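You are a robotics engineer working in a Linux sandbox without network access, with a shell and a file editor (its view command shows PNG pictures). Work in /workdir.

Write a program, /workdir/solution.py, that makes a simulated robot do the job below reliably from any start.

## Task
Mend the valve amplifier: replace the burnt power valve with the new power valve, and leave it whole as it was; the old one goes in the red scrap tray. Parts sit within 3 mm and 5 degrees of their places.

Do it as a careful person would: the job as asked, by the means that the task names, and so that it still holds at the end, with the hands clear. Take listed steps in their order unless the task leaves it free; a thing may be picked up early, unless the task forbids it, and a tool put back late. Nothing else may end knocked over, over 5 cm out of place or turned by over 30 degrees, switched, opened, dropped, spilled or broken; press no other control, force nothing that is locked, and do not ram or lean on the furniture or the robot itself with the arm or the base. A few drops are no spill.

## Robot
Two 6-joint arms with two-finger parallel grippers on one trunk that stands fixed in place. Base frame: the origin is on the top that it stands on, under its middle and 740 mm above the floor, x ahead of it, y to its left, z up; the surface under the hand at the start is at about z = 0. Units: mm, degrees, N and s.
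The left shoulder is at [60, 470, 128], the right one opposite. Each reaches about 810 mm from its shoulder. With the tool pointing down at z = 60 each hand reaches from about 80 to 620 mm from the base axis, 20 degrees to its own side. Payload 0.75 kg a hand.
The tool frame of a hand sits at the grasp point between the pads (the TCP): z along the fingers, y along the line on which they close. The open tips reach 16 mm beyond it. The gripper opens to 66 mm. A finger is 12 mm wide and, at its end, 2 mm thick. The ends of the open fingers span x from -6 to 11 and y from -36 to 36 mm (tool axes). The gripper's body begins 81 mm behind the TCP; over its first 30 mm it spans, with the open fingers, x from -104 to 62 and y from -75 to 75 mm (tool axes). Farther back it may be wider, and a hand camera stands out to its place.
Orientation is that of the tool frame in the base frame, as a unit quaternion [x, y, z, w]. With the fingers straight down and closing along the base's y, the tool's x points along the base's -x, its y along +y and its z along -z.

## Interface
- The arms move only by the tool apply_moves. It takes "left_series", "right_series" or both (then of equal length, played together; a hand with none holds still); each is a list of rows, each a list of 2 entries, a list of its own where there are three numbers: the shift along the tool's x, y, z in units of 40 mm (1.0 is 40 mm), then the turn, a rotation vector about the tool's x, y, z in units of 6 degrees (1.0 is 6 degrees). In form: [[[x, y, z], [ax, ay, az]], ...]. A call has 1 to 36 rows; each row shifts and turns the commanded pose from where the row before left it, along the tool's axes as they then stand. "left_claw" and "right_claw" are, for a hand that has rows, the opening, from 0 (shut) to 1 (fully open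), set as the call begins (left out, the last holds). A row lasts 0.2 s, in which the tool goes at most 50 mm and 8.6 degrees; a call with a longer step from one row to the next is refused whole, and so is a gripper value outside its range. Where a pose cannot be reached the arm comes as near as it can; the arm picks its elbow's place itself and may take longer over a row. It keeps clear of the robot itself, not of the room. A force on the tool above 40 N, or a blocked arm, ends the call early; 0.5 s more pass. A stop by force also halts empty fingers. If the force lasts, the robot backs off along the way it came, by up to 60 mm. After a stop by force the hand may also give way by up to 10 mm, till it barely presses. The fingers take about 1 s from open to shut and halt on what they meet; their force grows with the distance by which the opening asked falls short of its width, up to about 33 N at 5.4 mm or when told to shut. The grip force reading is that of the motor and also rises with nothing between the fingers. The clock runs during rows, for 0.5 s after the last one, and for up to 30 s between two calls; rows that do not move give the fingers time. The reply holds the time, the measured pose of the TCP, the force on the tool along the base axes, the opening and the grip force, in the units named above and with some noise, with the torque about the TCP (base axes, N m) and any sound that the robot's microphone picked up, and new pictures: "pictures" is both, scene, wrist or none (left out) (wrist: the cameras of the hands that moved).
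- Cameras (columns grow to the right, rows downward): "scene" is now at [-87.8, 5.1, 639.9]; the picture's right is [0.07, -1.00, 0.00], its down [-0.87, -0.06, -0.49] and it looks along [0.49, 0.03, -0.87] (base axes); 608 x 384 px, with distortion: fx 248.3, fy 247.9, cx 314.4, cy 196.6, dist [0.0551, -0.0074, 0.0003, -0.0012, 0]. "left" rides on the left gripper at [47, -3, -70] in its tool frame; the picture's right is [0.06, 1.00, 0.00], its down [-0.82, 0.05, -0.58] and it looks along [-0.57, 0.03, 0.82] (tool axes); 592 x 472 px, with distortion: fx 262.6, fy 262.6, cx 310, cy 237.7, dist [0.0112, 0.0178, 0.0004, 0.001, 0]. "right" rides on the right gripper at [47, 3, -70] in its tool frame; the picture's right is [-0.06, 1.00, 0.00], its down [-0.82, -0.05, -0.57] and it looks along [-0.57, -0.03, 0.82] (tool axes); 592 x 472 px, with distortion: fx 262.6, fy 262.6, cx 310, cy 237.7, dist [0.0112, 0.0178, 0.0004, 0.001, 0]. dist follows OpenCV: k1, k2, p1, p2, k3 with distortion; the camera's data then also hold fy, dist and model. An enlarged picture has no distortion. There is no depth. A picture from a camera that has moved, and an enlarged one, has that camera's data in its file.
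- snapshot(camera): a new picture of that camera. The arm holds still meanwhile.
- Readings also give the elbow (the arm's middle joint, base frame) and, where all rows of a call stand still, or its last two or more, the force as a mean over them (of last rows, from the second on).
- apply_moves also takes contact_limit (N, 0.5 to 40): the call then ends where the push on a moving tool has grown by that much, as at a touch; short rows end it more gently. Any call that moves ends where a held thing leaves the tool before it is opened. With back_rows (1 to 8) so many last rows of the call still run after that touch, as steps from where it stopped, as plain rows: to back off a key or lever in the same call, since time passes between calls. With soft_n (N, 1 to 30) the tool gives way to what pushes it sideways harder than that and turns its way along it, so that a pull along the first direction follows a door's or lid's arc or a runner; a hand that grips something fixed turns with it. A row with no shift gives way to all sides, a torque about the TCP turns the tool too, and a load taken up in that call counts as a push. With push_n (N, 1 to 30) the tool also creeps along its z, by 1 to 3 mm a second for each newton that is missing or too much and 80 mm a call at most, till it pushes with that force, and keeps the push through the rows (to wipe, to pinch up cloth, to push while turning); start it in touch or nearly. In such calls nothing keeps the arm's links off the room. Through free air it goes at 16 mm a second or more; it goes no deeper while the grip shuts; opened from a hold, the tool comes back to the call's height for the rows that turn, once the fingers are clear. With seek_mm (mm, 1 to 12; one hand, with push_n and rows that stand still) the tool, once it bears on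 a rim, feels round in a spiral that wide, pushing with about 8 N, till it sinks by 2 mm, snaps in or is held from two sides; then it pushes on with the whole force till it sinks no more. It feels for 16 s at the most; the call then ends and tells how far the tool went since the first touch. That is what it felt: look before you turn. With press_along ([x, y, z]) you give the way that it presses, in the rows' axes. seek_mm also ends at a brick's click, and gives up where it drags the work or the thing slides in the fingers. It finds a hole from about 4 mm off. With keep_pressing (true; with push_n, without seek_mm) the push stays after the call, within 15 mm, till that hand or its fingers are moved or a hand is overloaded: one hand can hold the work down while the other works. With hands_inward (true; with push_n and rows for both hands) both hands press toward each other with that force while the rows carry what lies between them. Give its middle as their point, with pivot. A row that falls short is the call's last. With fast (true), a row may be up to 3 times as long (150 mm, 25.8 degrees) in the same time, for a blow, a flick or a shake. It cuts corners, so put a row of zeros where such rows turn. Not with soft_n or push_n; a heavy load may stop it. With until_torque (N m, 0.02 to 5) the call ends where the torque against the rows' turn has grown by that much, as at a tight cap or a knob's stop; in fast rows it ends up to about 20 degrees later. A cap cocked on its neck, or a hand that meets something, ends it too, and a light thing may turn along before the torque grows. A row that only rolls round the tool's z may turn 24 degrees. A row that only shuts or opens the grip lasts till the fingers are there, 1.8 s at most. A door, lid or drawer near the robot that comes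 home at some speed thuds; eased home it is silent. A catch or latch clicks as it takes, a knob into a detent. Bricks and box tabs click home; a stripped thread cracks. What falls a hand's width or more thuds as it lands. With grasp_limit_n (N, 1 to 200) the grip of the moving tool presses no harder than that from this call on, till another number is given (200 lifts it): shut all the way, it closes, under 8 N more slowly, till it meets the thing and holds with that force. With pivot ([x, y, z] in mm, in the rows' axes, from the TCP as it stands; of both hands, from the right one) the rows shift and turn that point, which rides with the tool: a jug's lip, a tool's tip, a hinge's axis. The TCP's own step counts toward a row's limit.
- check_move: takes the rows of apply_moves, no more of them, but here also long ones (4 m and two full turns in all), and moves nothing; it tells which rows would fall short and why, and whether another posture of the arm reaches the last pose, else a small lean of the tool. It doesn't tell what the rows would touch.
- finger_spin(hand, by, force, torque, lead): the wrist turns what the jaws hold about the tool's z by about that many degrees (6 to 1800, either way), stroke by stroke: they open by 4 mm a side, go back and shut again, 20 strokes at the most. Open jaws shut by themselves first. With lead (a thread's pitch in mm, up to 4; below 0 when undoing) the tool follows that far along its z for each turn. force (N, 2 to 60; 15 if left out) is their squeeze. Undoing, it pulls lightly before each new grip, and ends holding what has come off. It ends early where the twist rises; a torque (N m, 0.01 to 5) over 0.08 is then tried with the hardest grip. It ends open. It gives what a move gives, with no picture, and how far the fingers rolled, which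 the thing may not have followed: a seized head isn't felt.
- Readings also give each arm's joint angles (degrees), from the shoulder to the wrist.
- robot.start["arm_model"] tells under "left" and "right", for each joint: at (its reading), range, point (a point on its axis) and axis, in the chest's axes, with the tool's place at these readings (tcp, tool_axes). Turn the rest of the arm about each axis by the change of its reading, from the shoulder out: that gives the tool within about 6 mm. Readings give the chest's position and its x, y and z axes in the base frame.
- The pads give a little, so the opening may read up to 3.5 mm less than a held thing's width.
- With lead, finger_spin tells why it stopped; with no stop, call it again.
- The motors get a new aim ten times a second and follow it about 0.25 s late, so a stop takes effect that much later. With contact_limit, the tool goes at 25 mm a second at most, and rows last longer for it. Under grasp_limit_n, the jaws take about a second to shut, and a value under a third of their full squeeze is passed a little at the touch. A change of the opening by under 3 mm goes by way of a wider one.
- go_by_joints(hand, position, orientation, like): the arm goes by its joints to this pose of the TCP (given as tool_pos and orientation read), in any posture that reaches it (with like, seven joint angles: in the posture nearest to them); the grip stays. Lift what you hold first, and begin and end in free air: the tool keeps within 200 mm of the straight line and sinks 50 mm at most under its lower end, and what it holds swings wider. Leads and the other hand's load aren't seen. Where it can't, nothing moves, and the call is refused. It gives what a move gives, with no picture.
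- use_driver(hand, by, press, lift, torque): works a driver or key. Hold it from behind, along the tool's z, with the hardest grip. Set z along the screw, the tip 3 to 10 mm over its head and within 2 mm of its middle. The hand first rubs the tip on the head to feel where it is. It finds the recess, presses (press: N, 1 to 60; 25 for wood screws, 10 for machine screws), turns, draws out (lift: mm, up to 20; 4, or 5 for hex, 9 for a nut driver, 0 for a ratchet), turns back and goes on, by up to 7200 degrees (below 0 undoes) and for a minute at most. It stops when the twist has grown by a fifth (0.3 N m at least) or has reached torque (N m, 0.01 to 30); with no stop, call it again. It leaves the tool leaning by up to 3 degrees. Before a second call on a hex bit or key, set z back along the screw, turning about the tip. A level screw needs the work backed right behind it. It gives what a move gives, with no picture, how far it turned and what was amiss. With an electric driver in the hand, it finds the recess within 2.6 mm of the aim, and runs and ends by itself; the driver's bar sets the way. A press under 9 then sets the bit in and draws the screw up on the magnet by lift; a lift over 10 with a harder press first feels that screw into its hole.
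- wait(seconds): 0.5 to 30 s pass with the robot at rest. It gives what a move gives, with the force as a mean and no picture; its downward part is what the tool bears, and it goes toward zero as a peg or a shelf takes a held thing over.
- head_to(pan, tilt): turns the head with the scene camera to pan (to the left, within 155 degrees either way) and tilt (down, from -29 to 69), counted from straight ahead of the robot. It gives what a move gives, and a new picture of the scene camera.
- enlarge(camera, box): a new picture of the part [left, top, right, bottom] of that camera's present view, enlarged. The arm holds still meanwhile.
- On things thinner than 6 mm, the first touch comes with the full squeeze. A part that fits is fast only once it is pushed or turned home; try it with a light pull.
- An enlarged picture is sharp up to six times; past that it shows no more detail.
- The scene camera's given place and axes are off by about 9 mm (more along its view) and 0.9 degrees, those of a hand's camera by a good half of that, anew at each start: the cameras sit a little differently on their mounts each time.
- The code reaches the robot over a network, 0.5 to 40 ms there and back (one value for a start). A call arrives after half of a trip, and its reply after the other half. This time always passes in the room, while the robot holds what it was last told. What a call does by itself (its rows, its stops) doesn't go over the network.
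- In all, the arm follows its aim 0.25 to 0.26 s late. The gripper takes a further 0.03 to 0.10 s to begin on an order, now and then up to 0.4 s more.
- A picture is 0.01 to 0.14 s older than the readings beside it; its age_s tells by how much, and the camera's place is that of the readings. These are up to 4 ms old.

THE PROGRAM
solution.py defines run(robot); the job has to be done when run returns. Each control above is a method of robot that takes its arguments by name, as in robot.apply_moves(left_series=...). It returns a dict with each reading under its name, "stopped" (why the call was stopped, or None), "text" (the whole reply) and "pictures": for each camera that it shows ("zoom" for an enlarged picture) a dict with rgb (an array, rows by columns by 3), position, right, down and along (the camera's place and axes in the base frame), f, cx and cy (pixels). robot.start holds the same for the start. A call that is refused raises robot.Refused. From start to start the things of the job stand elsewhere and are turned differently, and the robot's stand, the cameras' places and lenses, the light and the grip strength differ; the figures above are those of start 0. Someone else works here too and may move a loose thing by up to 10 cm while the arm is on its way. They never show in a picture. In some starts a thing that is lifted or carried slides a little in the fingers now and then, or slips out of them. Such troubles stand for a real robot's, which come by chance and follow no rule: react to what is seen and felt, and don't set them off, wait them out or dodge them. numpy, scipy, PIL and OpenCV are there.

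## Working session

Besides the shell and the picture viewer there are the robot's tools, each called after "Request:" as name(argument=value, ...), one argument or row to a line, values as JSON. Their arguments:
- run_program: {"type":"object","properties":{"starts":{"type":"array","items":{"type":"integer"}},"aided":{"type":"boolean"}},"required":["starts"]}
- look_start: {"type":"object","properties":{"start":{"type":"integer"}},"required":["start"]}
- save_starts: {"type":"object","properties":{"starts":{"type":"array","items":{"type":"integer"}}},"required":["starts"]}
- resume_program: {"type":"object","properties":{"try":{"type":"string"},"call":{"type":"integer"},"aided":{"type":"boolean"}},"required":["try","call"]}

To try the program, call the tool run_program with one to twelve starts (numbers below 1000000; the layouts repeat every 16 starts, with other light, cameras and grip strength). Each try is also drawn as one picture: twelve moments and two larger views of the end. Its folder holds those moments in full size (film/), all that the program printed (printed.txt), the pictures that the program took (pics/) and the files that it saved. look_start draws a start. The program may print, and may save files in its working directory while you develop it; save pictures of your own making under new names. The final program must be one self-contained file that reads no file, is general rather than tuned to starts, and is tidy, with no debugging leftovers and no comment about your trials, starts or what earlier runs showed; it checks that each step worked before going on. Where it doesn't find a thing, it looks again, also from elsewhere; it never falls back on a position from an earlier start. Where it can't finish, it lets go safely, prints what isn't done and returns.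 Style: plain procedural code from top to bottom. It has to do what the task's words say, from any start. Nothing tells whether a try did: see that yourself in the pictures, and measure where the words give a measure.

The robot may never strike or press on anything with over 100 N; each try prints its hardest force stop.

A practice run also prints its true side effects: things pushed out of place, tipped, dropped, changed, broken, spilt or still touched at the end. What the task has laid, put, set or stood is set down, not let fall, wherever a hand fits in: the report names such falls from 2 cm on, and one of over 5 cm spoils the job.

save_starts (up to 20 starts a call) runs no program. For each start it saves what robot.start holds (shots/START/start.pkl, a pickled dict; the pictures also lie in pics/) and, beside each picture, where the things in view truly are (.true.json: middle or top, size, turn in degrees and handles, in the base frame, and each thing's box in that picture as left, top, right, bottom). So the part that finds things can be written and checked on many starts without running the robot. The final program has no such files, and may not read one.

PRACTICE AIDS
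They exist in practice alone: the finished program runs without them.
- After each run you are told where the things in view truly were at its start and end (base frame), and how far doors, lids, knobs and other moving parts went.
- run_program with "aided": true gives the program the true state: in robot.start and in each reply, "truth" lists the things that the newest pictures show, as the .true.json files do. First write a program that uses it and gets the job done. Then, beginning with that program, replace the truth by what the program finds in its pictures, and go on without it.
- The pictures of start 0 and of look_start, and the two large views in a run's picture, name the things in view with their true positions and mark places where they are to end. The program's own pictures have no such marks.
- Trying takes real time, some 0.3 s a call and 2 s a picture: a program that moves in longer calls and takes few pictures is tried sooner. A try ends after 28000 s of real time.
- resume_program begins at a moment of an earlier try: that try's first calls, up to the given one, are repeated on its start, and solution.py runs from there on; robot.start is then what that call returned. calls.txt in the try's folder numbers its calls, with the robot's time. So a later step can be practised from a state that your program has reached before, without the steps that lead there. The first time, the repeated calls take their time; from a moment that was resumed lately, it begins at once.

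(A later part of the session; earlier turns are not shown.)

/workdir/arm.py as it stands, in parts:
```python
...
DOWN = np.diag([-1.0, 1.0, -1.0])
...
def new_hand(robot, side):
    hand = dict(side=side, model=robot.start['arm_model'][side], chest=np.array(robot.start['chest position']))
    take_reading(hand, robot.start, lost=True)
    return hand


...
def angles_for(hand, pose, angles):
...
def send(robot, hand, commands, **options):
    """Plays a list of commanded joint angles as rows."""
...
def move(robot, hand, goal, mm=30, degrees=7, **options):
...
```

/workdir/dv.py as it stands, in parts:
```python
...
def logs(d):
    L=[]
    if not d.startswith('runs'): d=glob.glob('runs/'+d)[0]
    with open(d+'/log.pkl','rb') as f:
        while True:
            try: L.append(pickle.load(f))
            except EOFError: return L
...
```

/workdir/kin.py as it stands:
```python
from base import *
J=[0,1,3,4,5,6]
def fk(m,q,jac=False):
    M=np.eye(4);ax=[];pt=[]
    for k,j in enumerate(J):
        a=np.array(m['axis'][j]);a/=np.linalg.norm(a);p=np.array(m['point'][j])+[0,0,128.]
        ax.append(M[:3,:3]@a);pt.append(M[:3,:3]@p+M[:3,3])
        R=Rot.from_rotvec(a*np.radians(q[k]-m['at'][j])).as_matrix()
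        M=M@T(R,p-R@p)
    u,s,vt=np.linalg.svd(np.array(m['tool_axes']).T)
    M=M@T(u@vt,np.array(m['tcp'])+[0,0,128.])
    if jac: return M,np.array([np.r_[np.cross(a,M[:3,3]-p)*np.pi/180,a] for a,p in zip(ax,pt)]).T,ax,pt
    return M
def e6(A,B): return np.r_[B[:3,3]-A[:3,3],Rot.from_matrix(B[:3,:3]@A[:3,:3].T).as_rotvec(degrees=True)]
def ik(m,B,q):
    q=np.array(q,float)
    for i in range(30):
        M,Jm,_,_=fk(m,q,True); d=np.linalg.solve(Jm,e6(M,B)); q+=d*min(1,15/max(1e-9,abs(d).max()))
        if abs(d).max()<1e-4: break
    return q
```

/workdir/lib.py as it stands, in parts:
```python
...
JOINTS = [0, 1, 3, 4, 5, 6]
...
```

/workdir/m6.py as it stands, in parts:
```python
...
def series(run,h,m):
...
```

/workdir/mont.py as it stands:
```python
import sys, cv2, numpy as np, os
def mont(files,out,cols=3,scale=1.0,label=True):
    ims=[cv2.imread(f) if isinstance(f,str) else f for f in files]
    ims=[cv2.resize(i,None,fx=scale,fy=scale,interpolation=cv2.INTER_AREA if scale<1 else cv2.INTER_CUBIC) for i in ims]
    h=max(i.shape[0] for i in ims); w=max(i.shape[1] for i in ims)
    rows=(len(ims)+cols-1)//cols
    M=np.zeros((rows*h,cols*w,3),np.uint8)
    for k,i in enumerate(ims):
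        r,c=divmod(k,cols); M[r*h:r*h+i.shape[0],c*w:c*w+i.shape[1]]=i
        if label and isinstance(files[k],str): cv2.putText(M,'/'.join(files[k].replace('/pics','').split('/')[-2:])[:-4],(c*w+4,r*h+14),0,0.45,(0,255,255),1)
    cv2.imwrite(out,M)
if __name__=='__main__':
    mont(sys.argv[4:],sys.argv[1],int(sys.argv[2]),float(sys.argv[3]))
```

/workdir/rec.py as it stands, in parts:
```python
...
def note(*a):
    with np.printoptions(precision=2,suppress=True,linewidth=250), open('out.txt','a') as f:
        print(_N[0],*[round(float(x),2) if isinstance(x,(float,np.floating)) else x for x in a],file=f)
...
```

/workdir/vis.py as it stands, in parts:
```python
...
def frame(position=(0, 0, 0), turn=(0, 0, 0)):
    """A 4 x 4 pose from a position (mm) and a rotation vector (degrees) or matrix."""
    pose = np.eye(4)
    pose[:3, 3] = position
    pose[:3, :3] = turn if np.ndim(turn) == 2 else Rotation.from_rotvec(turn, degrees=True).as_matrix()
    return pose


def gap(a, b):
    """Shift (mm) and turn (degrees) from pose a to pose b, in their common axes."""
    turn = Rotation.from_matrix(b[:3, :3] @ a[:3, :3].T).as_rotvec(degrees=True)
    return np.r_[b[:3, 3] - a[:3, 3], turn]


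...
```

```bash
cd /workdir && cat e4.py && cut -c1-200 e5.py && cat rec.py dv.py
```

```text
def R_(*v): return frame(turn=v)[:3,:3]
def go(robot,h,B,n=1,**k):
    for i in range(n):
        ok=move(robot,h,as_read(h,B),**k); e=gap(B,tool_pose(h))
        if not ok or norm(e[:3])<1: break
    note('go',h['side'],B[:3,3],e,h['force'],h['width'])
def grip(robot,h,mm,n=4,**k): send(robot,h,[h['command']]*n,**{h['side']+'_claw':mm/66},**k)
def fix(robot,W,h,solids,wide=0):
    v=hand_view(robot,h);oth=[(finger_solids(h['width']),tool_pose(h))];oth=[([dict(p,colour=np.full(3,np.nan)) for p in oth[0][0]],oth[0][1])]
    sp=[20,20,20,5,5,5]
    X,q,cov=search(v,solids,[W['amp']],swings(v,wide or 3),sp,2,oth)
    note('fix',q,gap(v['pose'],W['amp']@inv(X)@v['pose']),np.sqrt(np.diag(cov)))
    if q[0]>.6: h['fixes'].append((h['angles'],inv(v['pose'])@X,W['amp'],cov));learn(h)
def setup(robot):
    H={}
    for s,y in (('left',1),('right',-1)):
        h=H[s]=new_hand(robot,s);h['fault']=np.zeros(15);h['fixes']=[]
        h['given mount']=h['mount']=inv(h['read'])@camera_pose(robot.start['pictures'][s])
        go(robot,h,frame((370,230*y,290),DOWN))
        S=[]
        for w in (24,66):
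            grip(robot,h,w);v=hand_view(robot,h);S.append((dict(v,pose=h['mount']),finger_solids(h['width']),()))
        X,q,cov=fit(S,np.eye(4),[5,5,5,.02,.02,.02],(25,18,10,6));X,q,cov=fit(S,X,[5,5,5,.4,.4,.4],(4,3,2,2))
        note('mount',q,gap(np.eye(4),X));h['mount']=inv(X)@h['mount'];h['mount weight']=np.diag(np.array([1.5,.5,1.5,.3,.3,.3])**-2)
    p=robot.head_to(pan=0,tilt=65)['pictures']['scene'];W={'overview':view_of(p,camera_pose(p)),'head fault':np.eye(4)}
    t=_tm.time()
    X,q,cov=search(W['overview'],CLOSED,[frame((230,-20,0),(0,0,a)) for a in range(0,360,6)],shifts(150,6),[30,30,10,.5,.5,10],1.5)
    note('amp',q,gap(np.eye(4),X),_tm.time()-t)
    v=scene_view(robot,W,around(CLOSED,X,8));X,q,cov=fit([(v,CLOSED,())],X,[30,30,30,3,3,10])
    A=frame((X[0,3],X[1,3],0),(0,0,np.degrees(np.arctan2(X[1,0],X[0,0]))));A[:2,3]-=X[2,3]*v['pose'][:2,2]/v['pose'][2,2]*.7
    W['amp']=A;W['head fault']=inv(v['pose'])@A@inv(X)@v['pose'];W['overview']['pose']=W['overview']['pose']@W['head fault']
    note('amp',q,gap(np.eye(4),X),gap(np.eye(4),A),tru('grey'))
    for s,y in (('left',1),('right',-1)):
        h=H[s];c=carried(A,[0,-20,0]);sh=np.array([60,470*y,0]);u=unit(c-sh);az=np.degrees(np.arctan2(u[1],u[0]))
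        for k,(back,z,lean,roll) in enumerate([(90,270,0,0),(20,250,15,70*y),(20,250,15,-70*y)]):
            go(robot,h,frame(c-u*back+[0,0,z],R_(0,0,az)@R_(0,-lean,0)@DOWN@R_(0,0,roll)))
            fix(robot,W,h,CLOSED,9 if k==0 else 4.5)
        note(h['fault'])
        go(robot,h,frame((330,380*y,290),DOWN))
    return H,W
def run(robot):
    H,W=setup(robot);A=W['amp'];R=H['right'];L=H['left']
    for k,m in (('new',60),('wooden',55),('tray',90)):
        scene_view(robot,W,np.array(TRUTH[k]['centre'])+m*np.r_[np.eye(3),-np.eye(3)])
    G=A@frame((0,-45,175),R_(0,0,180)@R_(0,-10,0)@DOWN);up=lambda B,z:frame((0,0,z))@B
    grip(robot,R,32);go(robot,R,up(G,60));go(robot,R,up(G,25),2);fix(robot,W,R,CLOSED);go(robot,R,up(G,3),2,mm=8);fix(robot,W,R,CLOSED);go(robot,R,G,2,mm=8)
    scene_view(robot,W,around(CAGE,A@CAGE_SEAT,10))
    grip(robot,R,0,6);note(R['width'],R['reply']['right_grasp_force'])
    for z in (5,10,20,50,100):
        go(robot,R,up(G,z),mm=8);scene_view(robot,W,around(CLOSED,A,30));note(tru('black'))
    fix(robot,W,R,AMPLIFIER)
    P=frame((450,-170,113),G[:3,:3]);go(robot,R,up(P,160),mm=20)
    for z in (20,8,3,-1):
        go(robot,R,up(P,z),mm=12);hand_view(robot,R);note(tru('black'))
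    grip(robot,R,40);go(robot,R,up(P,130));scene_view(robot,W,around(AMPLIFIER,A,10));note(tru('black'))
    G=A@frame((0,-45,126),R_(0,0,120)@DOWN)
    grip(robot,R,44);go(robot,R,up(G,90));fix(robot,W,R,AMPLIFIER);go(robot,R,up(G,45),2);fix(robot,W,R,AMPLIFIER);go(robot,R,G,3,mm=8);fix(robot,W,R,AMPLIFIER);go(robot,R,G,2)
    grip(robot,R,0,6);note(R['width'],R['reply']['right_grasp_force'])
    box=carried(A,[0,-45,90])+50*np.r_[np.eye(3),-np.eye(3)]
    for z in (3,6,9,12,16,25,50):
        go(robot,R,up(G,z),mm=8);scene_view(robot,W,box);note(tru('burnt'))
        if z>=16: fix(robot,W,R,AMPLIFIER)
    hand_view(robot,R,box)
    _pk.dump((H,W),open('state.pkl','wb'))
def R_(*v): return frame(turn=v)[:3,:3]
def go(robot,h,B,n=1,**k):
    for i in range(n):
        ok=move(robot,h,as_read(h,B),**k); e=gap(B,tool_pose(h))
        if not ok or norm(e[:3])<1: break
    note('go',h['side'],B[:3,3],e,h['force'],h['width'])
def grip(robot,h,mm,n=4,**k): send(robot,h,[h['command']]*n,**{h['side']+'_claw':mm/66},**k)

import base64
def look(robot,W,h,held):
    A=W['amp'];F=masked(finger_solids(h['width']));Tl=tool_pose(h)
    v=hand_view(robot,h);oth=[(F,Tl),(masked(OLD_VALVE),Tl@held)]
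    X,q,cov=fit([(v,EMPTY,oth)],A,[20,20,20,5,5,5],(6,4,3,2,2))
    h['fixes'].append((h['angles'],inv(v['pose'])@X,A,cov));learn(h);v['pose']=eye_pose(h);Tl=tool_pose(h)
    s=scene_view(robot,W,carried(A,[0,-45,90])+50*np.r_[np.eye(3),-np.eye(3)]);B=[(F+[block((-35,65),(-78,78),(-130,-60),None)],Tl)]
    X,q2,_=fit([(s,EMPTY,oth+B)],A,[.5,.5,.5,.05,.05,.05],(4,3,2));s['pose']=A@inv(X)@s['pose']
    V,q3,cov=fit([(v,OLD_VALVE,[(F,Tl),(EMPTY,A)]),(s,OLD_VALVE,B+[(EMPTY,A)])],Tl@held,[3,3,3,3,3,.01],(8,5,3,2,2))
    a,c=stripe_turn(s,V,B);a2,c2=stripe_turn(v,V,[(F,Tl)]);V=V@frame(turn=(0,0,a))
    note('look',np.r_[q,q2,q3],np.array([a2-a,c,c2]),'valve',gap(SOCKET,inv(A)@V),tru('burnt')[1:],h['force'])
    return inv(Tl)@V
def run(robot):
    H,W=_pk.loads(base64.b64decode(STATE));A=W['amp'];R=H['right'];W['overview']['rgb']=np.zeros((384,608,3));R['fixes']=R['fixes'][:5]
    take_reading(R,robot.wait(seconds=.5))
    held=inv(tool_pose(R))@frame((223,-34.5,104),(0,0,-71))
    held=look(robot,W,R,held)
    def to(B,n=1,**k):
        for i in range(n):
            move(robot,R,as_read(R,A@SOCKET@B@inv(held)),**k)
            if norm(gap(A@SOCKET@B,tool_pose(R)@held)[:2])<.4: break
    for dx,dy,yaw in [(0,0,0),(1.5,0,0),(0,3,0),(0,0,8),(0,0,20),(-5,0,0)]:
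        note('TEST',dx,dy,yaw)
        to(frame((dx,dy,20),(0,0,yaw)),1,mm=8);to(frame((dx,dy,17),(0,0,yaw)),4,mm=8);held=look(robot,W,R,held)
        for z in (11,5,-1,-7,-14):
            to(frame((dx,dy,z),(0,0,yaw)),mm=3)
            if z in (11,-1,-14): look(robot,W,R,held)
        to(frame((dx,dy,24),(0,0,yaw)),mm=6);held=look(robot,W,R,held)
STATE=b'gASVTDUAAAAAAAB9lCiMBGxlZnSUfZQojARzaWRllGgBjAVtb2RlbJR9lCiMAmF0lF2UKEdATjmZmZmZmkdAOPXCj1wo9kcAAAAAAAAAAEdAQcPXCj1wpEc/xHrhR64Ue0dAXjCj1wo9cUdAThhR64UeuGWMBXJhbmdllF2UKF2UKEfAZeAAAAAAAEdAZeAA


# DEV recorder
import pickle as _pk, time as _tm
class _Rec:
    def __init__(s,robot):
        s.r=robot; s.Refused=robot.Refused; s.start=robot.start; s.n=0; s.put('start',{},robot.start)
    def put(s,n,k,o):
        o=dict(o)
        if o.get('pictures'): o['pictures']={c:dict(p,rgb=cv2.imencode('.png',p['rgb'])[1]) for c,p in o['pictures'].items()}
        with open('log.pkl','ab') as f: _pk.dump((n,k,o),f)
    def __getattr__(s,n):
        def f(**k):
            o=getattr(s.r,n)(**k); s.n+=1; _N[0]=s.n
            if o.get('truth'): TRUTH.update({('tray' if 'tray' in t['name'] else t['name'].split()[0]):t for t in o['truth'] if 'centre' in t and 'size' in t})
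            s.put(n,k,o)
            odd=[l for l in o.get('text','').split('\n') if n not in('enlarge','snapshot') and not l.startswith(('time_s','left_','right_','chest','head pan','left joints allow','right joints allow'))]
            if odd or o.get('stopped'): note('  !',n,o.get('stopped'),odd)
            return o
        return f
_N=[0];TRUTH={}
def note(*a):
    with np.printoptions(precision=2,suppress=True,linewidth=250), open('out.txt','a') as f:
        print(_N[0],*[round(float(x),2) if isinstance(x,(float,np.floating)) else x for x in a],file=f)
def tru(k): 
    t=TRUTH.get(k); return (k,t['centre'],t['yaw'],t['tilt']) if t else ''
_run=run
def run(robot):
    return _run(_Rec(robot))
import json, glob
from kin import *
from mont import mont
from scipy.optimize import least_squares
np.set_printoptions(precision=2,suppress=True,linewidth=200)
def load(fn):
    p=json.load(open(fn[:-4]+'.json')); p={k:(np.array(v) if isinstance(v,list) else v) for k,v in p.items()}
    p['rgb']=cv2.imread(fn)[:,:,::-1].copy(); p['fn']=fn; return p
def camT(p):
    u,s,vt=np.linalg.svd(np.c_[p['right'],p['down'],p['along']]); return T(u@vt,p['position'])
def ex(v): return T(Rot.from_rotvec(v[3:],degrees=True).as_matrix(),v[:3])
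def pj(p,C,P):
    Q=(np.atleast_2d(P)-C[:3,3])@C[:3,:3]
    K=np.array([[p['f'],0,p['cx']],[0,p.get('fy',p['f']),p['cy']],[0,0,1]])
    return cv2.projectPoints(Q.astype(float),np.zeros(3),np.zeros(3),K,np.array(p.get('dist',np.zeros(5)),float))[0][:,0]
def bp(p,C,uv,ax,val):
    K=np.array([[p['f'],0,p['cx']],[0,p.get('fy',p['f']),p['cy']],[0,0,1]])
    d=cv2.undistortPoints(np.array(uv,float).reshape(-1,1,2),K,np.array(p.get('dist',np.zeros(5)),float))[:,0]
    d=np.c_[d,np.ones(len(d))]@C[:3,:3].T
    return C[:3,3]+d*((val-C[ax,3])/d[:,ax])[:,None]
def rect(p,C,ax,val,ur,vr,s=4,grid=10,gamma=0.7):
    a,b=[i for i in range(3) if i!=ax]
    U,V=np.meshgrid(np.arange(ur[0],ur[1],1/s),np.arange(vr[1],vr[0],-1/s))
    P=np.zeros(U.shape+(3,));P[...,a]=U;P[...,b]=V;P[...,ax]=val
    Q=(P-C[:3,3])@C[:3,:3]
    if 'dist' in p: uv=pj(p,C,P.reshape(-1,3)).reshape(U.shape+(2,)).astype(np.float32)
    else: uv=(Q[...,:2]/Q[...,2:]*p['f']+[p['cx'],p['cy']]).astype(np.float32)
    im=cv2.remap(p['rgb'][:,:,::-1],uv[...,0],uv[...,1],cv2.INTER_CUBIC)
    im=(255*(im/255.)**gamma).astype(np.uint8)
    for u in range(int(np.ceil(ur[0]/grid))*grid,int(ur[1]),grid):
        for v in range(int(np.ceil(vr[0]/grid))*grid,int(vr[1]),grid):
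            cv2.drawMarker(im,(int((u-ur[0])*s),int((vr[1]-v)*s)),(0,255,0),0,4)
        if u%(2*grid)==0: cv2.putText(im,str(u),(int((u-ur[0])*s)-10,12),0,0.4,(255,0,0),1)
    for v in range(int(np.ceil(vr[0]/grid))*grid,int(vr[1]),grid):
        if v%(2*grid)==0: cv2.putText(im,str(v),(0,int((vr[1]-v)*s)+4),0,0.4,(255,0,0),1)
    return im
def logs(d):
    L=[]
    if not d.startswith('runs'): d=glob.glob('runs/'+d)[0]
    with open(d+'/log.pkl','rb') as f:
        while True:
            try: L.append(pickle.load(f))
            except EOFError: return L
def pic(L,i,cam=None):
    ps=L[i][2]['pictures']; p=ps[cam or list(ps)[0]]
    return dict(p,rgb=cv2.imdecode(p['rgb'],1))
def state(L,i):
    while 'left_tool_pos' not in L[i][2]: i-=1
    return L[i][2]
def show(L,items,cols=3,scale=1.0,out='v/m.png',gamma=1):
    ims=[]
    for it in items:
        i,cam=it if isinstance(it,tuple) else (it,None)
        im=(255*(pic(L,i,cam)['rgb'][:,:,::-1]/255.)**gamma).astype(np.uint8).copy(); cv2.putText(im,str(i),(4,20),0,0.7,(0,255,255),2); ims.append(im)
    mont(ims,out,cols,scale)
def pics(L): return [(i,c) for i,(n,k,o) in enumerate(L) for c in (o.get('pictures') or {})]
```

```bash
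cd /workdir && cat m5.py m6.py ba.py mont.py; ls runs runs/006_start8; cat runs/006_start8/out.txt | cut -c1-200 | head -90
```

```text
from ba import *
import lib,m4
def make(p,key):
    if key=='tray':
        return [solid([(np.sign(np.cos(a))*(p['x']-p['r'])+(p['r']-i)*np.cos(a),np.sign(np.sin(a))*(p['y']-p['r'])+(p['r']-i)*np.sin(a),z) for a in np.radians([q+k for q in(0,90,180,270) for k in(.01,22.5,45,67.5,89.99)]) for i,z in((0,p['h']),(p['i'],0))],RED)]
    return [block((-p['hx'],p['hx']),(-p['hy'],p['hy']),(0,23),WOOD),lathe([(p['hr'],23),(p['hr'],23.1)],(80,50,20))]
P=dict(x=75,y=60,r=12,h=30,i=4,hx=45,hy=40,hr=12)
obs=[];sig=[8,8,.05,.01,.01,3]
def add(v,key,X): 
    X,q=fit1(v,make(P,key),X,(),(20,12,8,5,3),sig);obs.append(dict(view=v,pose=X,key=key,sig=sig))
add(m4.V(28)[0],'holder',frame((120,-265,0),(0,0,-88)));add(m4.V(29)[0],'tray',frame((69,250,0),(0,0,-78)))
for s,A,h,t in ((12,(255,8,-90),(166,-301,-66),(71,244,-72)),(14,(225,-24,-124),(146,-260,-85),(201,259,-89))):
    F=lambda a:frame((a[0],a[1],0),(0,0,a[2]))
    p=load(f'runs/002_start{s}/pics/001_zoom.png');v=view_of(p,camT(p));X,q=coarse(v,lib.CLOSED,F(A),(),2);E=inv(v['pose'])@F(A)@inv(X)@v['pose']
    for n,k,a in ((6,'holder',h),(7,'tray',t)):
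        p=load(f'runs/002_start{s}/pics/00{n}_zoom.png');add(view_of(p,camT(p)@E),k,F(a))
par=bundle(make,P,list(P),obs)
for o in obs: print(gap(np.eye(4),o['pose']))
from dv import *
import lib,sys
from lib import *
def series(run,h,m):
    L=logs(run);R=dict(side=h,model=m[h],chest=np.array([0,0,128.]));out=[]
    for i,(n,k,o) in enumerate(L):
        if 'left_tool_pos' not in o: continue
        if 'command' not in R: take_reading(R,o,True);C=kinematics(R,R['command'])[0];continue
        q0=R['angles'];take_reading(R,o);cs=[angles_for(R,C,q0)]
        for s,w in k.get(h+'_series',[]):
            C=C@frame(np.array(s)*40,np.array(w)*6);cs.append(angles_for(R,C,cs[-1]))
        out.append((i,q0,R['angles'],np.array(cs),R['force'],o['time_s']))
    return out
if __name__=='__main__':
    m=logs('006*')[0][2]['arm_model']
    D=series('007*','right',m)+series('005*','right',m)[:20]+series('006*','right',m)
    im=np.full((700,1500,3),255,np.uint8)
    for j in range(6):
        ox,oy=250+500*(j%3),175+350*(j//3)
        for k in range(-3,4): cv2.line(im,(ox+k*75,oy-150),(ox+k*75,oy+150),(200,200,200) if k else (0,0,0)); cv2.line(im,(ox-225,oy+k*50),(ox+225,oy+k*50),(200,200,200) if k else (0,0,0))
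        for i,q0,q1,cs,F,t in D:
            if len(cs)<5 or abs(F[2])>7: continue
            want=cs[-1]-cs[0];e=q1-q0-want
            cv2.circle(im,(int(ox+np.clip(want[j],-1.55,1.55)*150),int(oy-e[j]*250)),3,(200,0,0),-1)
    cv2.imwrite('v/m.png',im)
    for i,q0,q1,cs,F,t in D[1:9]+D[14:22]: print(i,'want',(cs[-1]-cs[0])[[0,1,2,4]],'got',(q1-q0)[[0,1,2,4]],'peak c-m',(cs[-2]-q1)[[0,1,2,4]],'c-m',(cs[-1]-q1)[[0,1,2,4]])
from dv import *
from vis import *
def slopes(view,pose,pts,nrm):
    s0=pixels(view,carried(pose,pts))
    return s0,np.stack([((pixels(view,carried(nudged(pose,d*0.01),pts))-s0)*nrm).sum(1)/0.01 for d in np.eye(6)],1)
def fit1(view,solids,pose,others=(),reaches=(10,7,5,3,2,2),sig=(30,30,30,10,10,10)):
    prior=pose
    for reach in reaches:
        pts,nrm,st=outline(view,solids,pose,others)
        if len(pts)<10: return pose,0
        s0,A=slopes(view,pose,pts,nrm)
        off,cl=find_edges(view,s0,nrm,st,reach)
        x=np.zeros(6);W=np.diag(1/np.array(sig,float)**2)
        for sc in (1,.7,.5,.3,.25):
            w=cl/(1+((off-A@x)/(reach*sc))**2)**2*.2
            x=np.linalg.solve(A.T@(A*w[:,None])+W,A.T@(w*off)+W@gap(pose,prior))
        pose=nudged(pose,x)
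    return pose,np.mean((abs(off-A@x)<1)*(cl>0))
def coarse(view,solids,pose,others=(),deg=7,n=4):
    pts,nrm,st=outline(view,solids,pose,others,9)
    s=view['f'][0]/130
    g=cv2.GaussianBlur(np.log(view['rgb'].mean(2)+20),(0,0),s)
    G=np.dstack(np.gradient(g)[::-1])*s
    C=view['pose'];P=carried(inv(C)@pose,pts);v0=dict(view,pose=np.eye(4))
    g1=np.arange(-deg,deg+.1,.5);cand=np.array(list(itertools.product(g1,g1,np.arange(-deg,deg+.1,1.5))))
    Rs=Rot.from_rotvec(cand,degrees=True).as_matrix()
    sp=pixels(v0,np.einsum('kij,nj->kni',Rs,P))
    sc=np.tanh((sample(G,sp)*nrm).sum(-1)*np.sign(st.sum(1))*8).mean(1)
    out=[];used=[]
    for i in np.argsort(-sc):
        if all(norm((cand[i]-u)*(1,1,.4))>1.3 for u in used):
            used.append(cand[i]);out.append(fit1(view,solids,C@frame(turn=cand[i])@inv(C)@pose,others))
            if len(out)==n: break
    return max(out,key=lambda o:o[1])
def draw(view,bodies,others=(),s=1.0):
    im=cv2.resize(view['rgb'][:,:,::-1].astype(np.uint8),None,fx=s,fy=s,interpolation=cv2.INTER_CUBIC).copy()
    for i,(solids,pose) in enumerate(bodies):
        pts,nrm,st=outline(view,solids,pose,list(others)+bodies[:i]+bodies[i+1:])
        if not len(pts): continue
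        sp=pixels(view,carried(pose,pts));off,cl=find_edges(view,sp,nrm,st,2)
        for q,o,c in zip(sp,off,cl): cv2.circle(im,tuple(np.round(((q+.5)*s-.5)*16).astype(int).tolist()),12,(0,255,0) if c>0 and abs(o)<1 else (0,0,255),-1,cv2.LINE_AA,4)
    return im
def bundle(make,par,free,obs,reaches=(5,4,3,2,2),prior=3.0):
    """obs: list of dict(view,pose,others,key); make(par,key)->solids"""
    par=dict(par)
    for reach in reaches:
        keys=set(o['key'] for o in obs)
        S={k:make(par,k) for k in keys}
        D={k:[[(b['points']-a['points'])/0.01 for a,b in zip(S[k],make(dict(par,**{n:par[n]+0.01}),k))] for n in free] for k in keys}
        As=[];bs=[];cs=[]
        for i,o in enumerate(obs):
            v=o['view'];pts,nrm,st=outline(v,S[o['key']],o['pose'],o.get('others',()),3);tg=outline.tags
            s0,A=slopes(v,o['pose'],pts,nrm);off,cl=find_edges(v,s0,nrm,st,reach)
            Ap=np.zeros((len(pts),len(free)+6*len(obs)));Ap[:,len(free)+6*i:len(free)+6*i+6]=A
            G=A[:,:3]@o['pose'][:3,:3]
            for si in np.unique(tg[:,0]).astype(int):
                m=tg[:,0]==si;a=tg[m,1].astype(int);b=tg[m,2].astype(int);t=tg[m,3:]
                for j in range(len(free)):
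                    d=D[o['key']][j][si];Ap[m,j]=((d[a]*(1-t)+d[b]*t)*G[m]).sum(1)
            As.append(Ap);bs.append(off);cs.append(cl);o['q']=np.mean((abs(off)<1)*(cl>0))
        A=np.vstack(As);b=np.concatenate(bs);c=np.concatenate(cs);x=np.zeros(A.shape[1])
        W=np.diag(np.r_[np.full(len(free),1/prior**2),np.concatenate([1/np.array(o.get('sig',[30]*6),float)**2 for o in obs])])
        for sc in (1,.6,.4,.3):
            w=c/(1+((b-A@x)/(reach*sc))**2)**2*.2
            H=A.T@(A*w[:,None])+W;x=np.linalg.solve(H,A.T@(w*b))
        for j,n in enumerate(free): par[n]+=x[j]
        for i,o in enumerate(obs): o['pose']=nudged(o['pose'],x[len(free)+6*i:][:6])
    sd=np.sqrt(np.diag(inv(H)))
    print('q',np.round([o['q'] for o in obs],2),'med',np.median(abs(b[c>0])).round(2))
    print(', '.join(f'{n}={par[n]:.2f}'+(f'(±{sd[j]:.1f})' if sd[j]>.3 else '') for j,n in enumerate(free)))
    return par
import sys, cv2, numpy as np, os
def mont(files,out,cols=3,scale=1.0,label=True):
    ims=[cv2.imread(f) if isinstance(f,str) else f for f in files]
    ims=[cv2.resize(i,None,fx=scale,fy=scale,interpolation=cv2.INTER_AREA if scale<1 else cv2.INTER_CUBIC) for i in ims]
    h=max(i.shape[0] for i in ims); w=max(i.shape[1] for i in ims)
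    rows=(len(ims)+cols-1)//cols
    M=np.zeros((rows*h,cols*w,3),np.uint8)
    for k,i in enumerate(ims):
        r,c=divmod(k,cols); M[r*h:r*h+i.shape[0],c*w:c*w+i.shape[1]]=i
        if label and isinstance(files[k],str): cv2.putText(M,'/'.join(files[k].replace('/pics','').split('/')[-2:])[:-4],(c*w+4,r*h+14),0,0.45,(0,255,255),1)
    cv2.imwrite(out,M)
if __name__=='__main__':
    mont(sys.argv[4:],sys.argv[1],int(sys.argv[2]),float(sys.argv[3]))
runs:
002_start12
002_start14
003_start12
004_start12
005_start8
006_start8
007_start8

runs/006_start8:
calls.txt
film
film.png
log.pkl
out.txt
pics
printed.txt
solution.py
state.pkl
1 go left [370. 230. 290.] [ 1.9  -0.4  -1.3   0.11 -0.    0.34] [ 6.9 -5.3  5. ] 66.2
5 mount [1. 1.] [ 1.42 -0.16  5.9   0.14  0.01 -0.19]
6 go right [ 370. -230.  290.] [-1.9  -0.1  -1.7  -0.34  0.11 -0.46] [-1.9 -2.5 -2.8] 66.2
10 mount [0.97 1.  ] [-3.95  2.21 -1.59  0.07  0.03 -0.1 ]
11 amp [0.99] [266.18 -21.93  -0.36   0.07   0.03 -70.84] 2.9
12 amp [0.97] [265.17 -21.94  -0.22   0.31   0.45 -70.78] [265.1  -21.94   0.     0.     0.   -70.78] ('grey', [264.0, -23.0, 67.0], -71.0, 0)
13 go left [214.72  55.79 270.  ] [-1.92  2.41 -1.    0.45  0.25 -0.12] [-1.2 -0.1 -0.5] 65.6
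14 fix [0.95] [-12.69  -6.37  -2.65  -1.57  -4.92   3.41] [0.73 0.61 0.7  0.3  0.31 0.16]
15 go left [239.22  -9.78 250.  ] [ 0.06  2.23 -0.28  0.14 -0.07  0.13] [-3.6  7.6 -5.4] 65.6
16 fix [0.93] [ 2.74 -0.78 -1.87  0.09  0.1  -0.17] [0.39 0.6  0.5  0.29 0.23 0.14]
17 go left [239.22  -9.78 250.  ] [ 2.03  1.2  -0.39 -0.25 -0.15 -0.26] [ 1.1 -0.6 -1.3] 65.6
18 fix [0.91] [-3.69 -2.42 -1.04  0.13 -0.47  0.3 ] [0.39 0.5  0.39 0.24 0.17 0.09]
18 [ 1.51  0.06 -0.03 -4.18 -2.78  3.93 -7.87 -1.45 -0.47  2.89 -0.13  0.17  0.02 -0.12 -0.01]
19 go left [330. 380. 290.] [-1.91  2.07  4.48  0.08 -0.97  0.46] [-3.7  1.2 -2.4] 65.6
20 go right [ 211.24 -111.45  270.  ] [ 2.36 -2.25 -0.   -0.09  0.35  0.03] [-1.3 -4.8 -2.5] 65.7
21 fix [0.97] [ 1.04 -1.08  2.63 -0.34 -1.41  1.98] [0.54 0.64 0.65 0.28 0.24 0.16]
22 go right [238.44 -46.95 250.  ] [-2.47  2.04  0.54 -0.04  0.24 -0.04] [-2.4 -6.1 -3.3] 65.7
23 fix [0.96] [ 0.87 -1.18 -0.9  -0.34  0.04  0.12] [0.51 0.59 0.52 0.29 0.22 0.11]
24 go right [238.44 -46.95 250.  ] [-2.41 -1.15 -0.27  0.09 -0.18  0.18] [-1.  -0.4  0. ] 65.7
25 fix [0.95] [-2.38  2.61  0.43 -0.42 -0.08 -0.1 ] [0.36 0.45 0.37 0.2  0.16 0.11]
25 [ 0.45 -0.04 -0.1  -1.62  0.03 -1.77 -0.37  0.2   0.86  0.87  0.22 -0.72 -0.18 -0.09 -0.09]
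26 go right [ 330. -380.  290.] [-0.92 -1.13  5.24 -0.1  -0.74 -0.38] [-2.1 -1.4 -1. ] 65.7
31 go right [222.61 -36.75 235.  ] [-1.52  1.34 -6.35 -0.42  0.71  0.05] [1.1 4.1 1.8] 31.9
33 go right [222.61 -36.75 200.  ] [-0.16 -0.03  0.3  -0.07  0.02  0.15] [ 0.1  0.7 -0.8] 31.9
34 fix [0.97] [ 0.01 -0.49 -0.05  0.05  0.    0.04] [0.42 0.52 0.32 0.23 0.18 0.11]
36 go right [222.61 -36.75 178.  ] [-0.89 -0.21  1.09  0.19  0.02 -0.33] [2.2 5.9 2.3] 31.9
37 fix [0.98] [-0.06 -0.18  0.07 -0.14  0.1   0.05] [0.31 0.43 0.23 0.19 0.14 0.09]
39 go right [222.61 -36.75 175.  ] [-0.45 -0.85  0.62  0.1  -0.24 -0.17] [-2.  -2.7 -0.9] 31.9
41 11.8 31.2
42 go right [222.61 -36.75 180.  ] [-1.43 -0.66 -4.11 -0.64  0.28  0.03] [-5.5 -9.5 -6.1] 11.8
43 ('black', [222.0, -38.0, 118.0], -71.0, 0)
44   ! apply_moves None ['heard: pop']
44 go right [222.61 -36.75 185.  ] [ 0.57  1.16 -1.22 -0.04  0.13  0.06] [ 0.   3.6 -1.5] 11.8
45 ('black', [224.0, -36.0, 126.0], -71.0, 0)
46 go right [222.61 -36.75 195.  ] [ 1.31  1.3  -1.2   0.17 -0.18  0.14] [ 2.6  5.2 -2.2] 11.8
47 ('black', [225.0, -35.0, 136.0], -71.0, 1)
48 go right [222.61 -36.75 225.  ] [-0.15 -1.12 -1.4  -0.46  0.14 -0.08] [ 0.5  1.5 -4. ] 11.8
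49 ('black', [223.0, -38.0, 166.0], -71.0, 0)
50 go right [222.61 -36.75 275.  ] [-0.79 -1.37  5.23  0.53 -0.12  0.22] [-3.5 -6.6 -8. ] 11.8
51 ('black', [223.0, -38.0, 222.0], -71.0, 1)
52 fix [0.79] [-1.61  0.36 -6.47  0.44 -1.43  0.66] [4.32 5.44 6.63 3.55 2.53 2.31]
53 go right [ 450. -170.  273.] [ 1.66  0.22 -4.87 -0.33  0.06 -0.88] [11.1  6.2  4.2] 11.8
54 go right [ 450. -170.  133.] [ 0.7   0.49  3.34  0.1  -0.25  0.06] [ 2.9  2.1 -1.5] 11.8
55 ('black', [451.0, -169.0, 78.0], -71.0, 0)
56 go right [ 450. -170.  121.] [-2.14 -0.72  1.55 -0.2   0.12  0.01] [-3.3 -2.9 -3.7] 11.8
57 ('black', [447.0, -171.0, 64.0], -71.0, 0)
58 go right [ 450. -170.  116.] [-3.28 -0.73  1.13 -0.06  0.31  0.05] [-7.7 -5.1 -5. ] 11.8
59 ('black', [446.0, -170.0, 58.0], -71.0, 0)
60 go right [ 450. -170.  112.] [-1.61  1.01  2.84  0.39 -0.43  0.  ] [-0.3  0.5 -1. ] 11.8
61 ('black', [448.0, -169.0, 56.0], -71.0, 0)
63 go right [ 450. -170.  243.] [-0.44  0.67 -0.43 -0.12 -0.09  0.2 ] [-2.  -1.9 -2.6] 39.7
64 ('black', [448.0, -169.0, 56.0], -71.0, 0)
66 go right [222.61 -36.75 216.  ] [ 0.02  1.48  0.95 -0.1   0.35  0.37] [-0.3  1.9  0.5] 43.7
67 fix [0.89] [-2.1   1.4  -0.51 -0.09 -0.4  -0.16] [2.78 1.16 1.6  0.99 1.66 0.62]
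69 go right [222.61 -36.75 171.  ] [-0.35 -0.71 -0.52 -0.07  0.09 -0.33] [-2.  -4.6 -2.1] 43.7
70 fix [0.95] [-1.92  0.4  -1.25  0.06 -0.53 -0.03] [2.36 0.88 1.32 0.78 1.42 0.59]
73 go right [222.61 -36.75 126.  ] [ 1.7  -0.17 -0.75 -0.15 -0.3   0.11] [-3.5 -7.4 -1.6] 43.7
74 fix [0.91] [-0.16  1.52  0.67 -0.32  0.23  0.03] [2.93 1.07 1.57 1.02 1.78 0.65]
76 go right [222.61 -36.75 126.  ] [-1.22 -0.93 -1.11 -0.45  0.42  0.01] [ 1.4  2.8 -1.6] 43.7
77 27.3 31.0
78   ! apply_moves None ['heard: pop']
78 go right [222.61 -36.75 129.  ] [-0.91 -1.43 -1.49 -0.51  0.27 -0.01] [ 1.   2.6 -0.2] 27.3
79 ('burnt', [222.0, -38.0, 101.0], -71.0, 0)
80 go right [222.61 -36.75 132.  ] [-0.9  -1.52 -1.19 -0.21  0.15 -0.01] [-3.7 -6.3 -4. ] 27.3
81 ('burnt', [222.0, -38.0, 104.0], -71.0, 0)
82 go right [222.61 -36.75 135.  ] [ 0.29 -0.11 -0.46 -0.07 -0.17  0.07] [-1.7 -5.4 -4.6] 27.3
83 ('burnt', [223.0, -37.0, 108.0], -71.0, 2)
84 go right [222.61 -36.75 138.  ] [ 1.07  2.4   2.14  0.79 -0.41 -0.05] [ 0.8 -0.3 -1.5] 27.3
85 ('burnt', [224.0, -34.0, 114.0], -71.0, 1)
86 go right [222.61 -36.75 142.  ] [-0.1   1.37  3.61  0.34  0.01  0.02] [-1.4 -0.4  0. ] 27.3
87 ('burnt', [222.0, -35.0, 119.0], -71.0, 1)
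88 fix [0.75] [-0.41 -0.43 -0.49  0.22 -0.07  0.12] [3.43 1.18 2.03 1.53 2.08 1.38]
89 go right [222.61 -36.75 151.  ] [-0.92 -0.93 -3.46 -0.34  0.2  -0.22] [-0.7 -2.3 -2.7] 27.3
90 ('burnt', [221.0, -37.0, 121.0], -71.0, 2)
91 fix [0.75] [-0.71  0.39 -0.17  0.02 -0.13 -0.07] [3.65 1.23 2.32 1.79 2.19 1.55]
92 go right [222.61 -36.75 176.  ] [-0.32  1.07  0.15  0.16 -0.1  -0.16] [ 0.1  1.4 -1.4] 27.3
93 ('burnt', [222.0, -36.0, 150.0], -71.0, 1)
94 fix [0.73] [-2.21  2.28 -1.48 -0.26 -0.71 -0.55] [3.51 1.2  2.19 1.05 1.76 1.2 ]
```

View /workdir/start0/pics/000_scene.png

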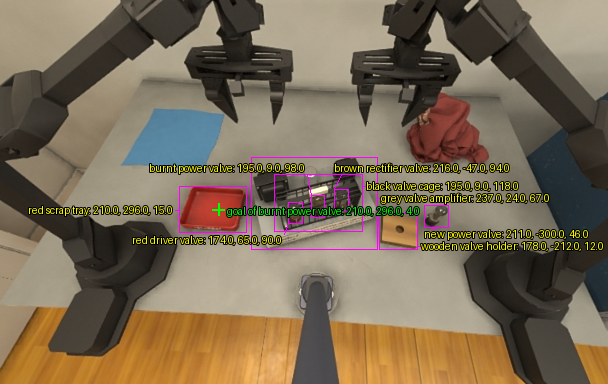

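```bash
cd /workdir && cat > e6.py <<'EOF'
def R_(*v): return frame(turn=v)[:3,:3]
def mv(robot,h,goal,mode):
    q0=h['angles'];q=angles_for(h,goal,q0);off=h['command']-q0;st=q-q0
    F=np.array([.32,.72,.38,.12,.12,.15])
    if mode==0: return move(robot,h,goal)
    if mode==1: cs=[q+off+F*a for a in (1.6,-1.45,1.3,-1.15,1,-.85,.7) for _ in (0,1)]+[q+off]
    if mode==2:
        F=np.array([.33,.75,.34,.05,.03,.16]);cs=[q+off+np.clip(st*12,-F,F)]*4+[q+off]
    if mode==3: cs=[q+off+F*a for a in (-2,-2,-2,-1,0,.4,.7,1,1,1,1)]+[q+off]
    if mode==4: cs=[q+off]*30
    if mode==5: cs=[q+off+F*2.2*(1-k/20)*(-1)**k for k in range(16)]+[q+off]
    send(robot,h,cs)
def run(robot):
    h=new_hand(robot,'left');move(robot,h,frame((330,380,290),DOWN))
    h=new_hand(robot,'right');P=frame((223,-37,240),R_(0,0,50)@DOWN);move(robot,h,P)
    for mode in range(6):
        rng=np.random.default_rng(1);E=[];Q=[]
        for i in range(26):
            if i%2==0: G=frame(rng.normal(0,2.5,3))@P
            mv(robot,h,G,mode);E.append(gap(G,h['read']));Q.append(h['angles']-angles_for(h,G,h['angles']))
        E=np.array(E);Q=np.array(Q)
        for k in (2,3): note(mode,k,np.sqrt((E[k::2]**2).mean(0)),np.sqrt((Q[k::2]**2).mean(0)))
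EOF
cat vis.py arm.py e6.py rec.py > solution.py
```

```text
(no output)
```

Request:
run_program(
  starts=[8],
  aided=true,
)

```text
start 8: the program ran to its end; ended at 528 s after 158 calls; force stops 0; side effects: none; picture: runs/008_start8/film.png
truly, at the start (base frame, mm): grey valve amplifier middle [264.0, -23.0, 67.0], turned -71.0 degrees; red driver valve middle [202.0, 19.0, 90.0], turned -71.0 degrees; new power valve middle [190.0, -319.0, 46.0], turned 6.0 degrees; brown rectifier valve middle [241.0, -94.0, 94.0], turned -71.0 degrees; black valve cage middle [222.0, -38.0, 118.0], turned -71.0 degrees; burnt power valve middle [222.0, -38.0, 98.0], turned -71.0 degrees; red scrap tray top [69.0, 250.0, 4.0], turned -78.0 degrees; wooden valve holder middle [120.0, -265.0, 12.0], turned -88.0 degrees; red scrap tray middle [69.0, 250.0, 15.0], turned -78.0 degrees
truly, at the end (base frame, mm): grey valve amplifier middle [264.0, -23.0, 67.0], turned -71.0 degrees; red driver valve middle [202.0, 19.0, 90.0], turned -71.0 degrees; new power valve middle [190.0, -319.0, 46.0], turned 6.0 degrees; brown rectifier valve middle [241.0, -94.0, 94.0], turned -71.0 degrees; black valve cage middle [222.0, -38.0, 118.0], turned -71.0 degrees; burnt power valve middle [222.0, -38.0, 98.0], turned -71.0 degrees; red scrap tray top [69.0, 250.0, 4.0], turned -78.0 degrees; blue polishing cloth middle [472.0, 438.0, 1.0], its own corners [[344.0, 569.0, 2.0], [339.0, 320.0, 1.0], [592.0, 312.0, 1.0], [596.0, 562.0, 1.0]], 100% lying open; wooden valve holder middle [120.0, -265.0, 12.0], turned -88.0 degrees; red scrap tray middle [69.0, 250.0, 15.0], turned -78.0 degrees
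```

```bash
cd /workdir && cat runs/008*/out.txt
```

```text
28 0 2 [1.19 1.16 1.5  0.26 0.11 0.17] [0.17 0.23 0.42 0.15 0.26 0.12]
28 0 3 [0.68 0.84 1.44 0.24 0.15 0.13] [0.12 0.11 0.23 0.16 0.26 0.13]
54 1 2 [1.07 1.16 1.67 0.31 0.12 0.14] [0.11 0.29 0.41 0.16 0.24 0.13]
54 1 3 [0.74 1.1  1.36 0.26 0.15 0.1 ] [0.11 0.23 0.3  0.14 0.28 0.12]
80 2 2 [0.97 0.87 1.29 0.21 0.15 0.16] [0.11 0.18 0.25 0.12 0.26 0.19]
80 2 3 [0.98 0.71 1.13 0.23 0.2  0.14] [0.1  0.09 0.19 0.16 0.27 0.14]
106 3 2 [0.98 1.1  1.56 0.2  0.14 0.17] [0.12 0.23 0.26 0.14 0.19 0.17]
106 3 3 [0.74 1.08 1.43 0.23 0.18 0.15] [0.06 0.26 0.31 0.19 0.28 0.15]
132 4 2 [2.67 1.98 3.69 0.35 0.28 0.17] [0.29 0.75 0.52 0.18 0.23 0.33]
132 4 3 [1.19 0.88 2.72 0.32 0.16 0.14] [0.14 0.35 0.32 0.14 0.34 0.16]
158 5 2 [0.77 1.04 1.99 0.31 0.18 0.09] [0.09 0.22 0.33 0.15 0.25 0.11]
158 5 3 [0.61 1.14 2.39 0.34 0.12 0.11] [0.05 0.22 0.41 0.14 0.26 0.12]
```

```bash
cd /workdir && cat > m7.py <<'EOF'
from m6 import *
m=logs('008*')[0][2]['arm_model']
D=series('008*','right',m)
for i,q0,q1,cs,F,t in D[54:68]+D[106:122]: print(i,round(t,1),'want',(cs[-1]-cs[0]),'got',(q1-q0),'c-m',(cs[-1]-q1))
L=logs('008*');print(L[60][2]['text'])
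EOF
python3 m7.py
```

```text
55 140.5 want [ 0.02  1.66 -2.62 -0.08  1.04  0.06] got [ 0.04  1.85 -2.67 -0.33  0.98 -0.02] c-m [ 0.02 -1.45 -0.82 -0.07 -0.07  0.12]
56 142.0 want [-0.02 -0.2   0.05  0.25  0.07  0.09] got [-0.04 -0.08  0.05  0.33  0.03  0.18] c-m [ 0.04 -1.57 -0.82 -0.16 -0.04  0.03]
57 143.5 want [ 0.51 -0.42  0.43 -0.08 -0.09  0.4 ] got [ 0.64 -0.37  0.43 -0.16 -0.38  0.61] c-m [-0.09 -1.62 -0.82 -0.07  0.25 -0.19]
58 145.1 want [-0.13 -0.05  0.    0.08  0.29 -0.21] got [-0.26 -0.02 -0.24  0.08  0.66 -0.24] c-m [ 0.04 -1.65 -0.58 -0.07 -0.12 -0.16]
59 146.6 want [-0.13 -0.07  0.34  0.   -0.43 -0.23] got [-0.04 -0.18  0.34 -0.17 -0.16  0.03] c-m [-0.05 -1.54 -0.58  0.09 -0.39 -0.41]
60 148.2 want [-0.09  0.11 -0.01  0.17 -0.27 -0.26] got [-0.12  0.11  0.    0.41 -0.35 -0.55] c-m [-0.02 -1.53 -0.59 -0.16 -0.3  -0.12]
61 149.7 want [-0.27 -0.12  0.09 -0.25  0.1  -0.  ] got [-0.33 -0.06  0.   -0.33 -0.1   0.02] c-m [ 0.04 -1.59 -0.5  -0.08 -0.1  -0.14]
62 151.2 want [ 0.06 -0.06  0.09  0.08  0.21 -0.02] got [ 0.07 -0.07  0.05 -0.01  0.51 -0.09] c-m [ 0.03 -1.58 -0.46  0.01 -0.4  -0.08]
63 152.8 want [ 0.27 -0.46  1.28  0.09 -1.07  0.34] got [ 0.08 -0.67  1.54  0.09 -1.6   0.25] c-m [ 0.21 -1.36 -0.71  0.    0.13  0.  ]
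64 154.3 want [ 0.18  0.22 -0.26 -0.    0.53  0.09] got [ 0.36  0.39 -0.25  0.07  0.92  0.12] c-m [ 0.04 -1.53 -0.72 -0.07 -0.26 -0.03]
65 155.8 want [-0.54  0.27 -0.79 -0.08 -0.05 -0.4 ] got [-0.55  0.   -0.53 -0.16 -0.12 -0.12] c-m [ 0.05 -1.26 -0.98  0.01 -0.18 -0.31]
66 157.3 want [ 0.01  0.27 -0.27  0.08  0.08 -0.28] got [-0.06  0.25 -0.81  0.09  0.33 -0.26] c-m [ 0.12 -1.23 -0.44  0.   -0.43 -0.34]
67 158.9 want [ 0.44 -0.43  1.11 -0.   -0.36  0.34] got [ 0.44 -0.26  1.5  -0.01 -0.75  0.03] c-m [ 0.12 -1.4  -0.82  0.   -0.04 -0.02]
68 160.4 want [ 0.   -0.17 -0.39  0.    0.39  0.31] got [-0.01 -0.27 -0.46  0.17  0.72  0.17] c-m [ 0.13 -1.3  -0.75 -0.16 -0.38  0.12]
107 262.2 want [-0.1   1.03 -1.91 -0.08  0.32 -0.21] got [-0.02  0.02 -1.41  0.01 -0.07 -0.01] c-m [ 0.23 -1.16 -0.16 -0.32 -0.8   0.13]
108 268.7 want [-0.08  1.01 -0.5  -0.09  0.39 -0.19] got [-0.05  1.36 -1.1  -0.17  0.71 -0.34] c-m [ 0.21 -1.51  0.44 -0.24 -1.12  0.28]
109 275.3 want [ 0.46 -0.66  1.02  0.08 -0.44  0.63] got [ 0.09 -0.11  0.76  0.   -0.65  0.09] c-m [ 0.58 -2.06  0.7  -0.16 -0.91  0.83]
110 281.8 want [ 0.37 -0.55  0.26  0.08  0.21  0.55] got [ 0.47 -0.11  0.27 -0.08  0.24  0.81] c-m [ 0.49 -2.5   0.69  0.01 -0.95  0.57]
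111 288.4 want [-0.35 -0.48  0.09  0.16 -0.1  -0.52] got [-0.1  -0.54  0.2   0.5  -0.14 -0.41] c-m [ 0.23 -2.43  0.58 -0.32 -0.9   0.46]
112 294.9 want [-0.25  0.07 -0.11 -0.33  0.04 -0.11] got [-0.07 -0.19  0.03 -0.41  0.24  0.  ] c-m [ 0.05 -2.17  0.44 -0.24 -1.11  0.35]
113 301.5 want [-0.48  0.14 -0.04  0.08 -0.18 -0.41] got [-0.41  0.01 -0.15  0.08  0.06 -0.03] c-m [-0.02 -2.04  0.56 -0.24 -1.35 -0.03]
114 308.0 want [-0.07  0.13  0.11 -0.   -0.24 -0.38] got [-0.22 -0.07  0.46  0.09 -0.96 -0.67] c-m [ 0.13 -1.84  0.2  -0.33 -0.63  0.26]
115 314.6 want [ 0.43 -0.27  0.89 -0.09 -0.05  0.57] got [-0.   -0.03  0.85  0.07 -0.08  0.01] c-m [ 0.56 -2.08  0.25 -0.49 -0.6   0.82]
116 321.1 want [ 0.43 -0.24  0.04 -0.16  0.03  0.56] got [ 0.4  -0.18  0.28 -0.33 -0.1   0.81] c-m [ 0.58 -2.14  0.01 -0.33 -0.47  0.57]
117 327.7 want [-0.34  0.38 -1.02  0.17  0.48 -0.61] got [-0.03 -0.01 -0.85  0.25  0.77 -0.34] c-m [ 0.27 -1.75 -0.16 -0.41 -0.77  0.3 ]
118 334.2 want [-0.31  0.39 -0.17 -0.08 -0.29 -0.27] got [-0.04 -0.03 -0.37 -0.33 -0.1  -0.11] c-m [ 0.01 -1.34  0.03 -0.17 -0.96  0.13]
119 340.8 want [ 0.1  -0.04  0.75  0.24 -0.31  0.2 ] got [-0.06  0.07  0.2   0.25 -0.19 -0.12] c-m [ 0.17 -1.45  0.59 -0.17 -1.09  0.46]
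120 347.3 want [ 0.17 -0.11  0.56 -0.   -0.12  0.32] got [ 0.04  0.04  1.   -0.09 -0.64  0.28] c-m [ 0.3  -1.6   0.14 -0.09 -0.57  0.5 ]
121 353.9 want [ 0.15  1.03 -2.79  0.08  1.68  0.06] got [ 0.04  0.54 -2.36  0.    1.66  0.14] c-m [ 0.41 -1.11 -0.29 -0.   -0.55  0.42]
122 360.4 want [ 0.11  0.49 -0.43  0.08  0.02 -0.08] got [ 0.06  0.4  -0.24  0.   -0.16 -0.04] c-m [ 0.45 -1.02 -0.47  0.08 -0.37  0.38]
time_s: 148.2
left_tool_pos: [327.6, 380.0, 292.4]
left_orientation: [-0.001, 1.0, 0.0, 0.007]
left_contact_force: [0.3, -0.6, 1.0]
left_moment: [0.0, -0.02, -0.02]
left_gripper_width: 66.2
left_grasp_force: 0.0
left_joint angles: [18.8, -13.9, 0.0, 92.6, -0.2, 100.6, 18.8]
left_elbow: [47.1, 474.1, 434.8]
right_tool_pos: [221.2, -35.1, 240.9]
right_orientation: [-0.425, 0.905, 0.002, -0.001]
right_contact_force: [-1.9, -4.1, -4.2]
right_moment: [0.05, -0.07, -0.01]
right_gripper_width: 66.2
right_grasp_force: 0.0
right_joint angles: [69.5, 22.4, 0.0, 56.5, 0.3, 101.1, 19.2]
right_elbow: [117.2, -312.1, 384.0]
right joints allow a turn about the tool's z of: [150.0, -190.0]
chest position: [-0.0, -0.0, 128.1]
chest axes: [[1.0, 0.0, 0.0], [0.0, 1.0, 0.0], [0.0, 0.0, 1.0]]
head pan, tilt: [1.3, 63.3]
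```

```bash
cd /workdir && cat > m7.py <<'EOF'
from m6 import *
m=logs('008*')[0][2]['arm_model'];L=logs('008*')
D=series('008*','right',m)
im=np.full((700,1500,3),255,np.uint8)
C=np.array([d[3][-1] for d in D[3:]]);Q=np.array([d[2] for d in D[3:]]);Rw=np.array([np.array(L[d[0]][2]['right_joint angles'])[JOINTS] for d in D[3:]])
print((Q-Rw).mean(0),(Q-Rw).std(0))
for j in range(6):
    ox,oy=250+500*(j%3),175+350*(j//3);c0=Q[:,j].mean();s=(C-Q)[:,j].mean()
    for k in range(len(Q)): cv2.circle(im,(int(ox+(C[k,j]-c0-s)*110),int(oy-(Q[k,j]-c0)*110)),2,(0,0,255) if 103<=k<129 else (200,0,0),-1)
    for k in range(103,128): cv2.line(im,*[(int(ox+(C[n,j]-c0-s)*110),int(oy-(Q[n,j]-c0)*110)) for n in (k,k+1)],(0,0,255))
    per=np.arange(.05,.8,.001);p=abs(np.exp(2j*np.pi*Q[:,j,None]/per).mean(0));print(j,per[p.argmax()].round(3),p.max().round(2),per[per>.15][p[per>.15].argmax()].round(3),p[per>.15].max().round(2))
cv2.imwrite('v/m.png',im)
EOF
python3 m7.py
```

```text
[ 0.01 -0.    0.    0.01  0.    0.  ] [0.04 0.06 0.08 0.05 0.08 0.05]
0 0.799 0.19 0.799 0.19
1 0.062 0.2 0.245 0.11
2 0.172 0.2 0.172 0.2
3 0.083 0.97 0.799 0.48
4 0.189 0.21 0.189 0.21
5 0.799 0.18 0.799 0.18
```

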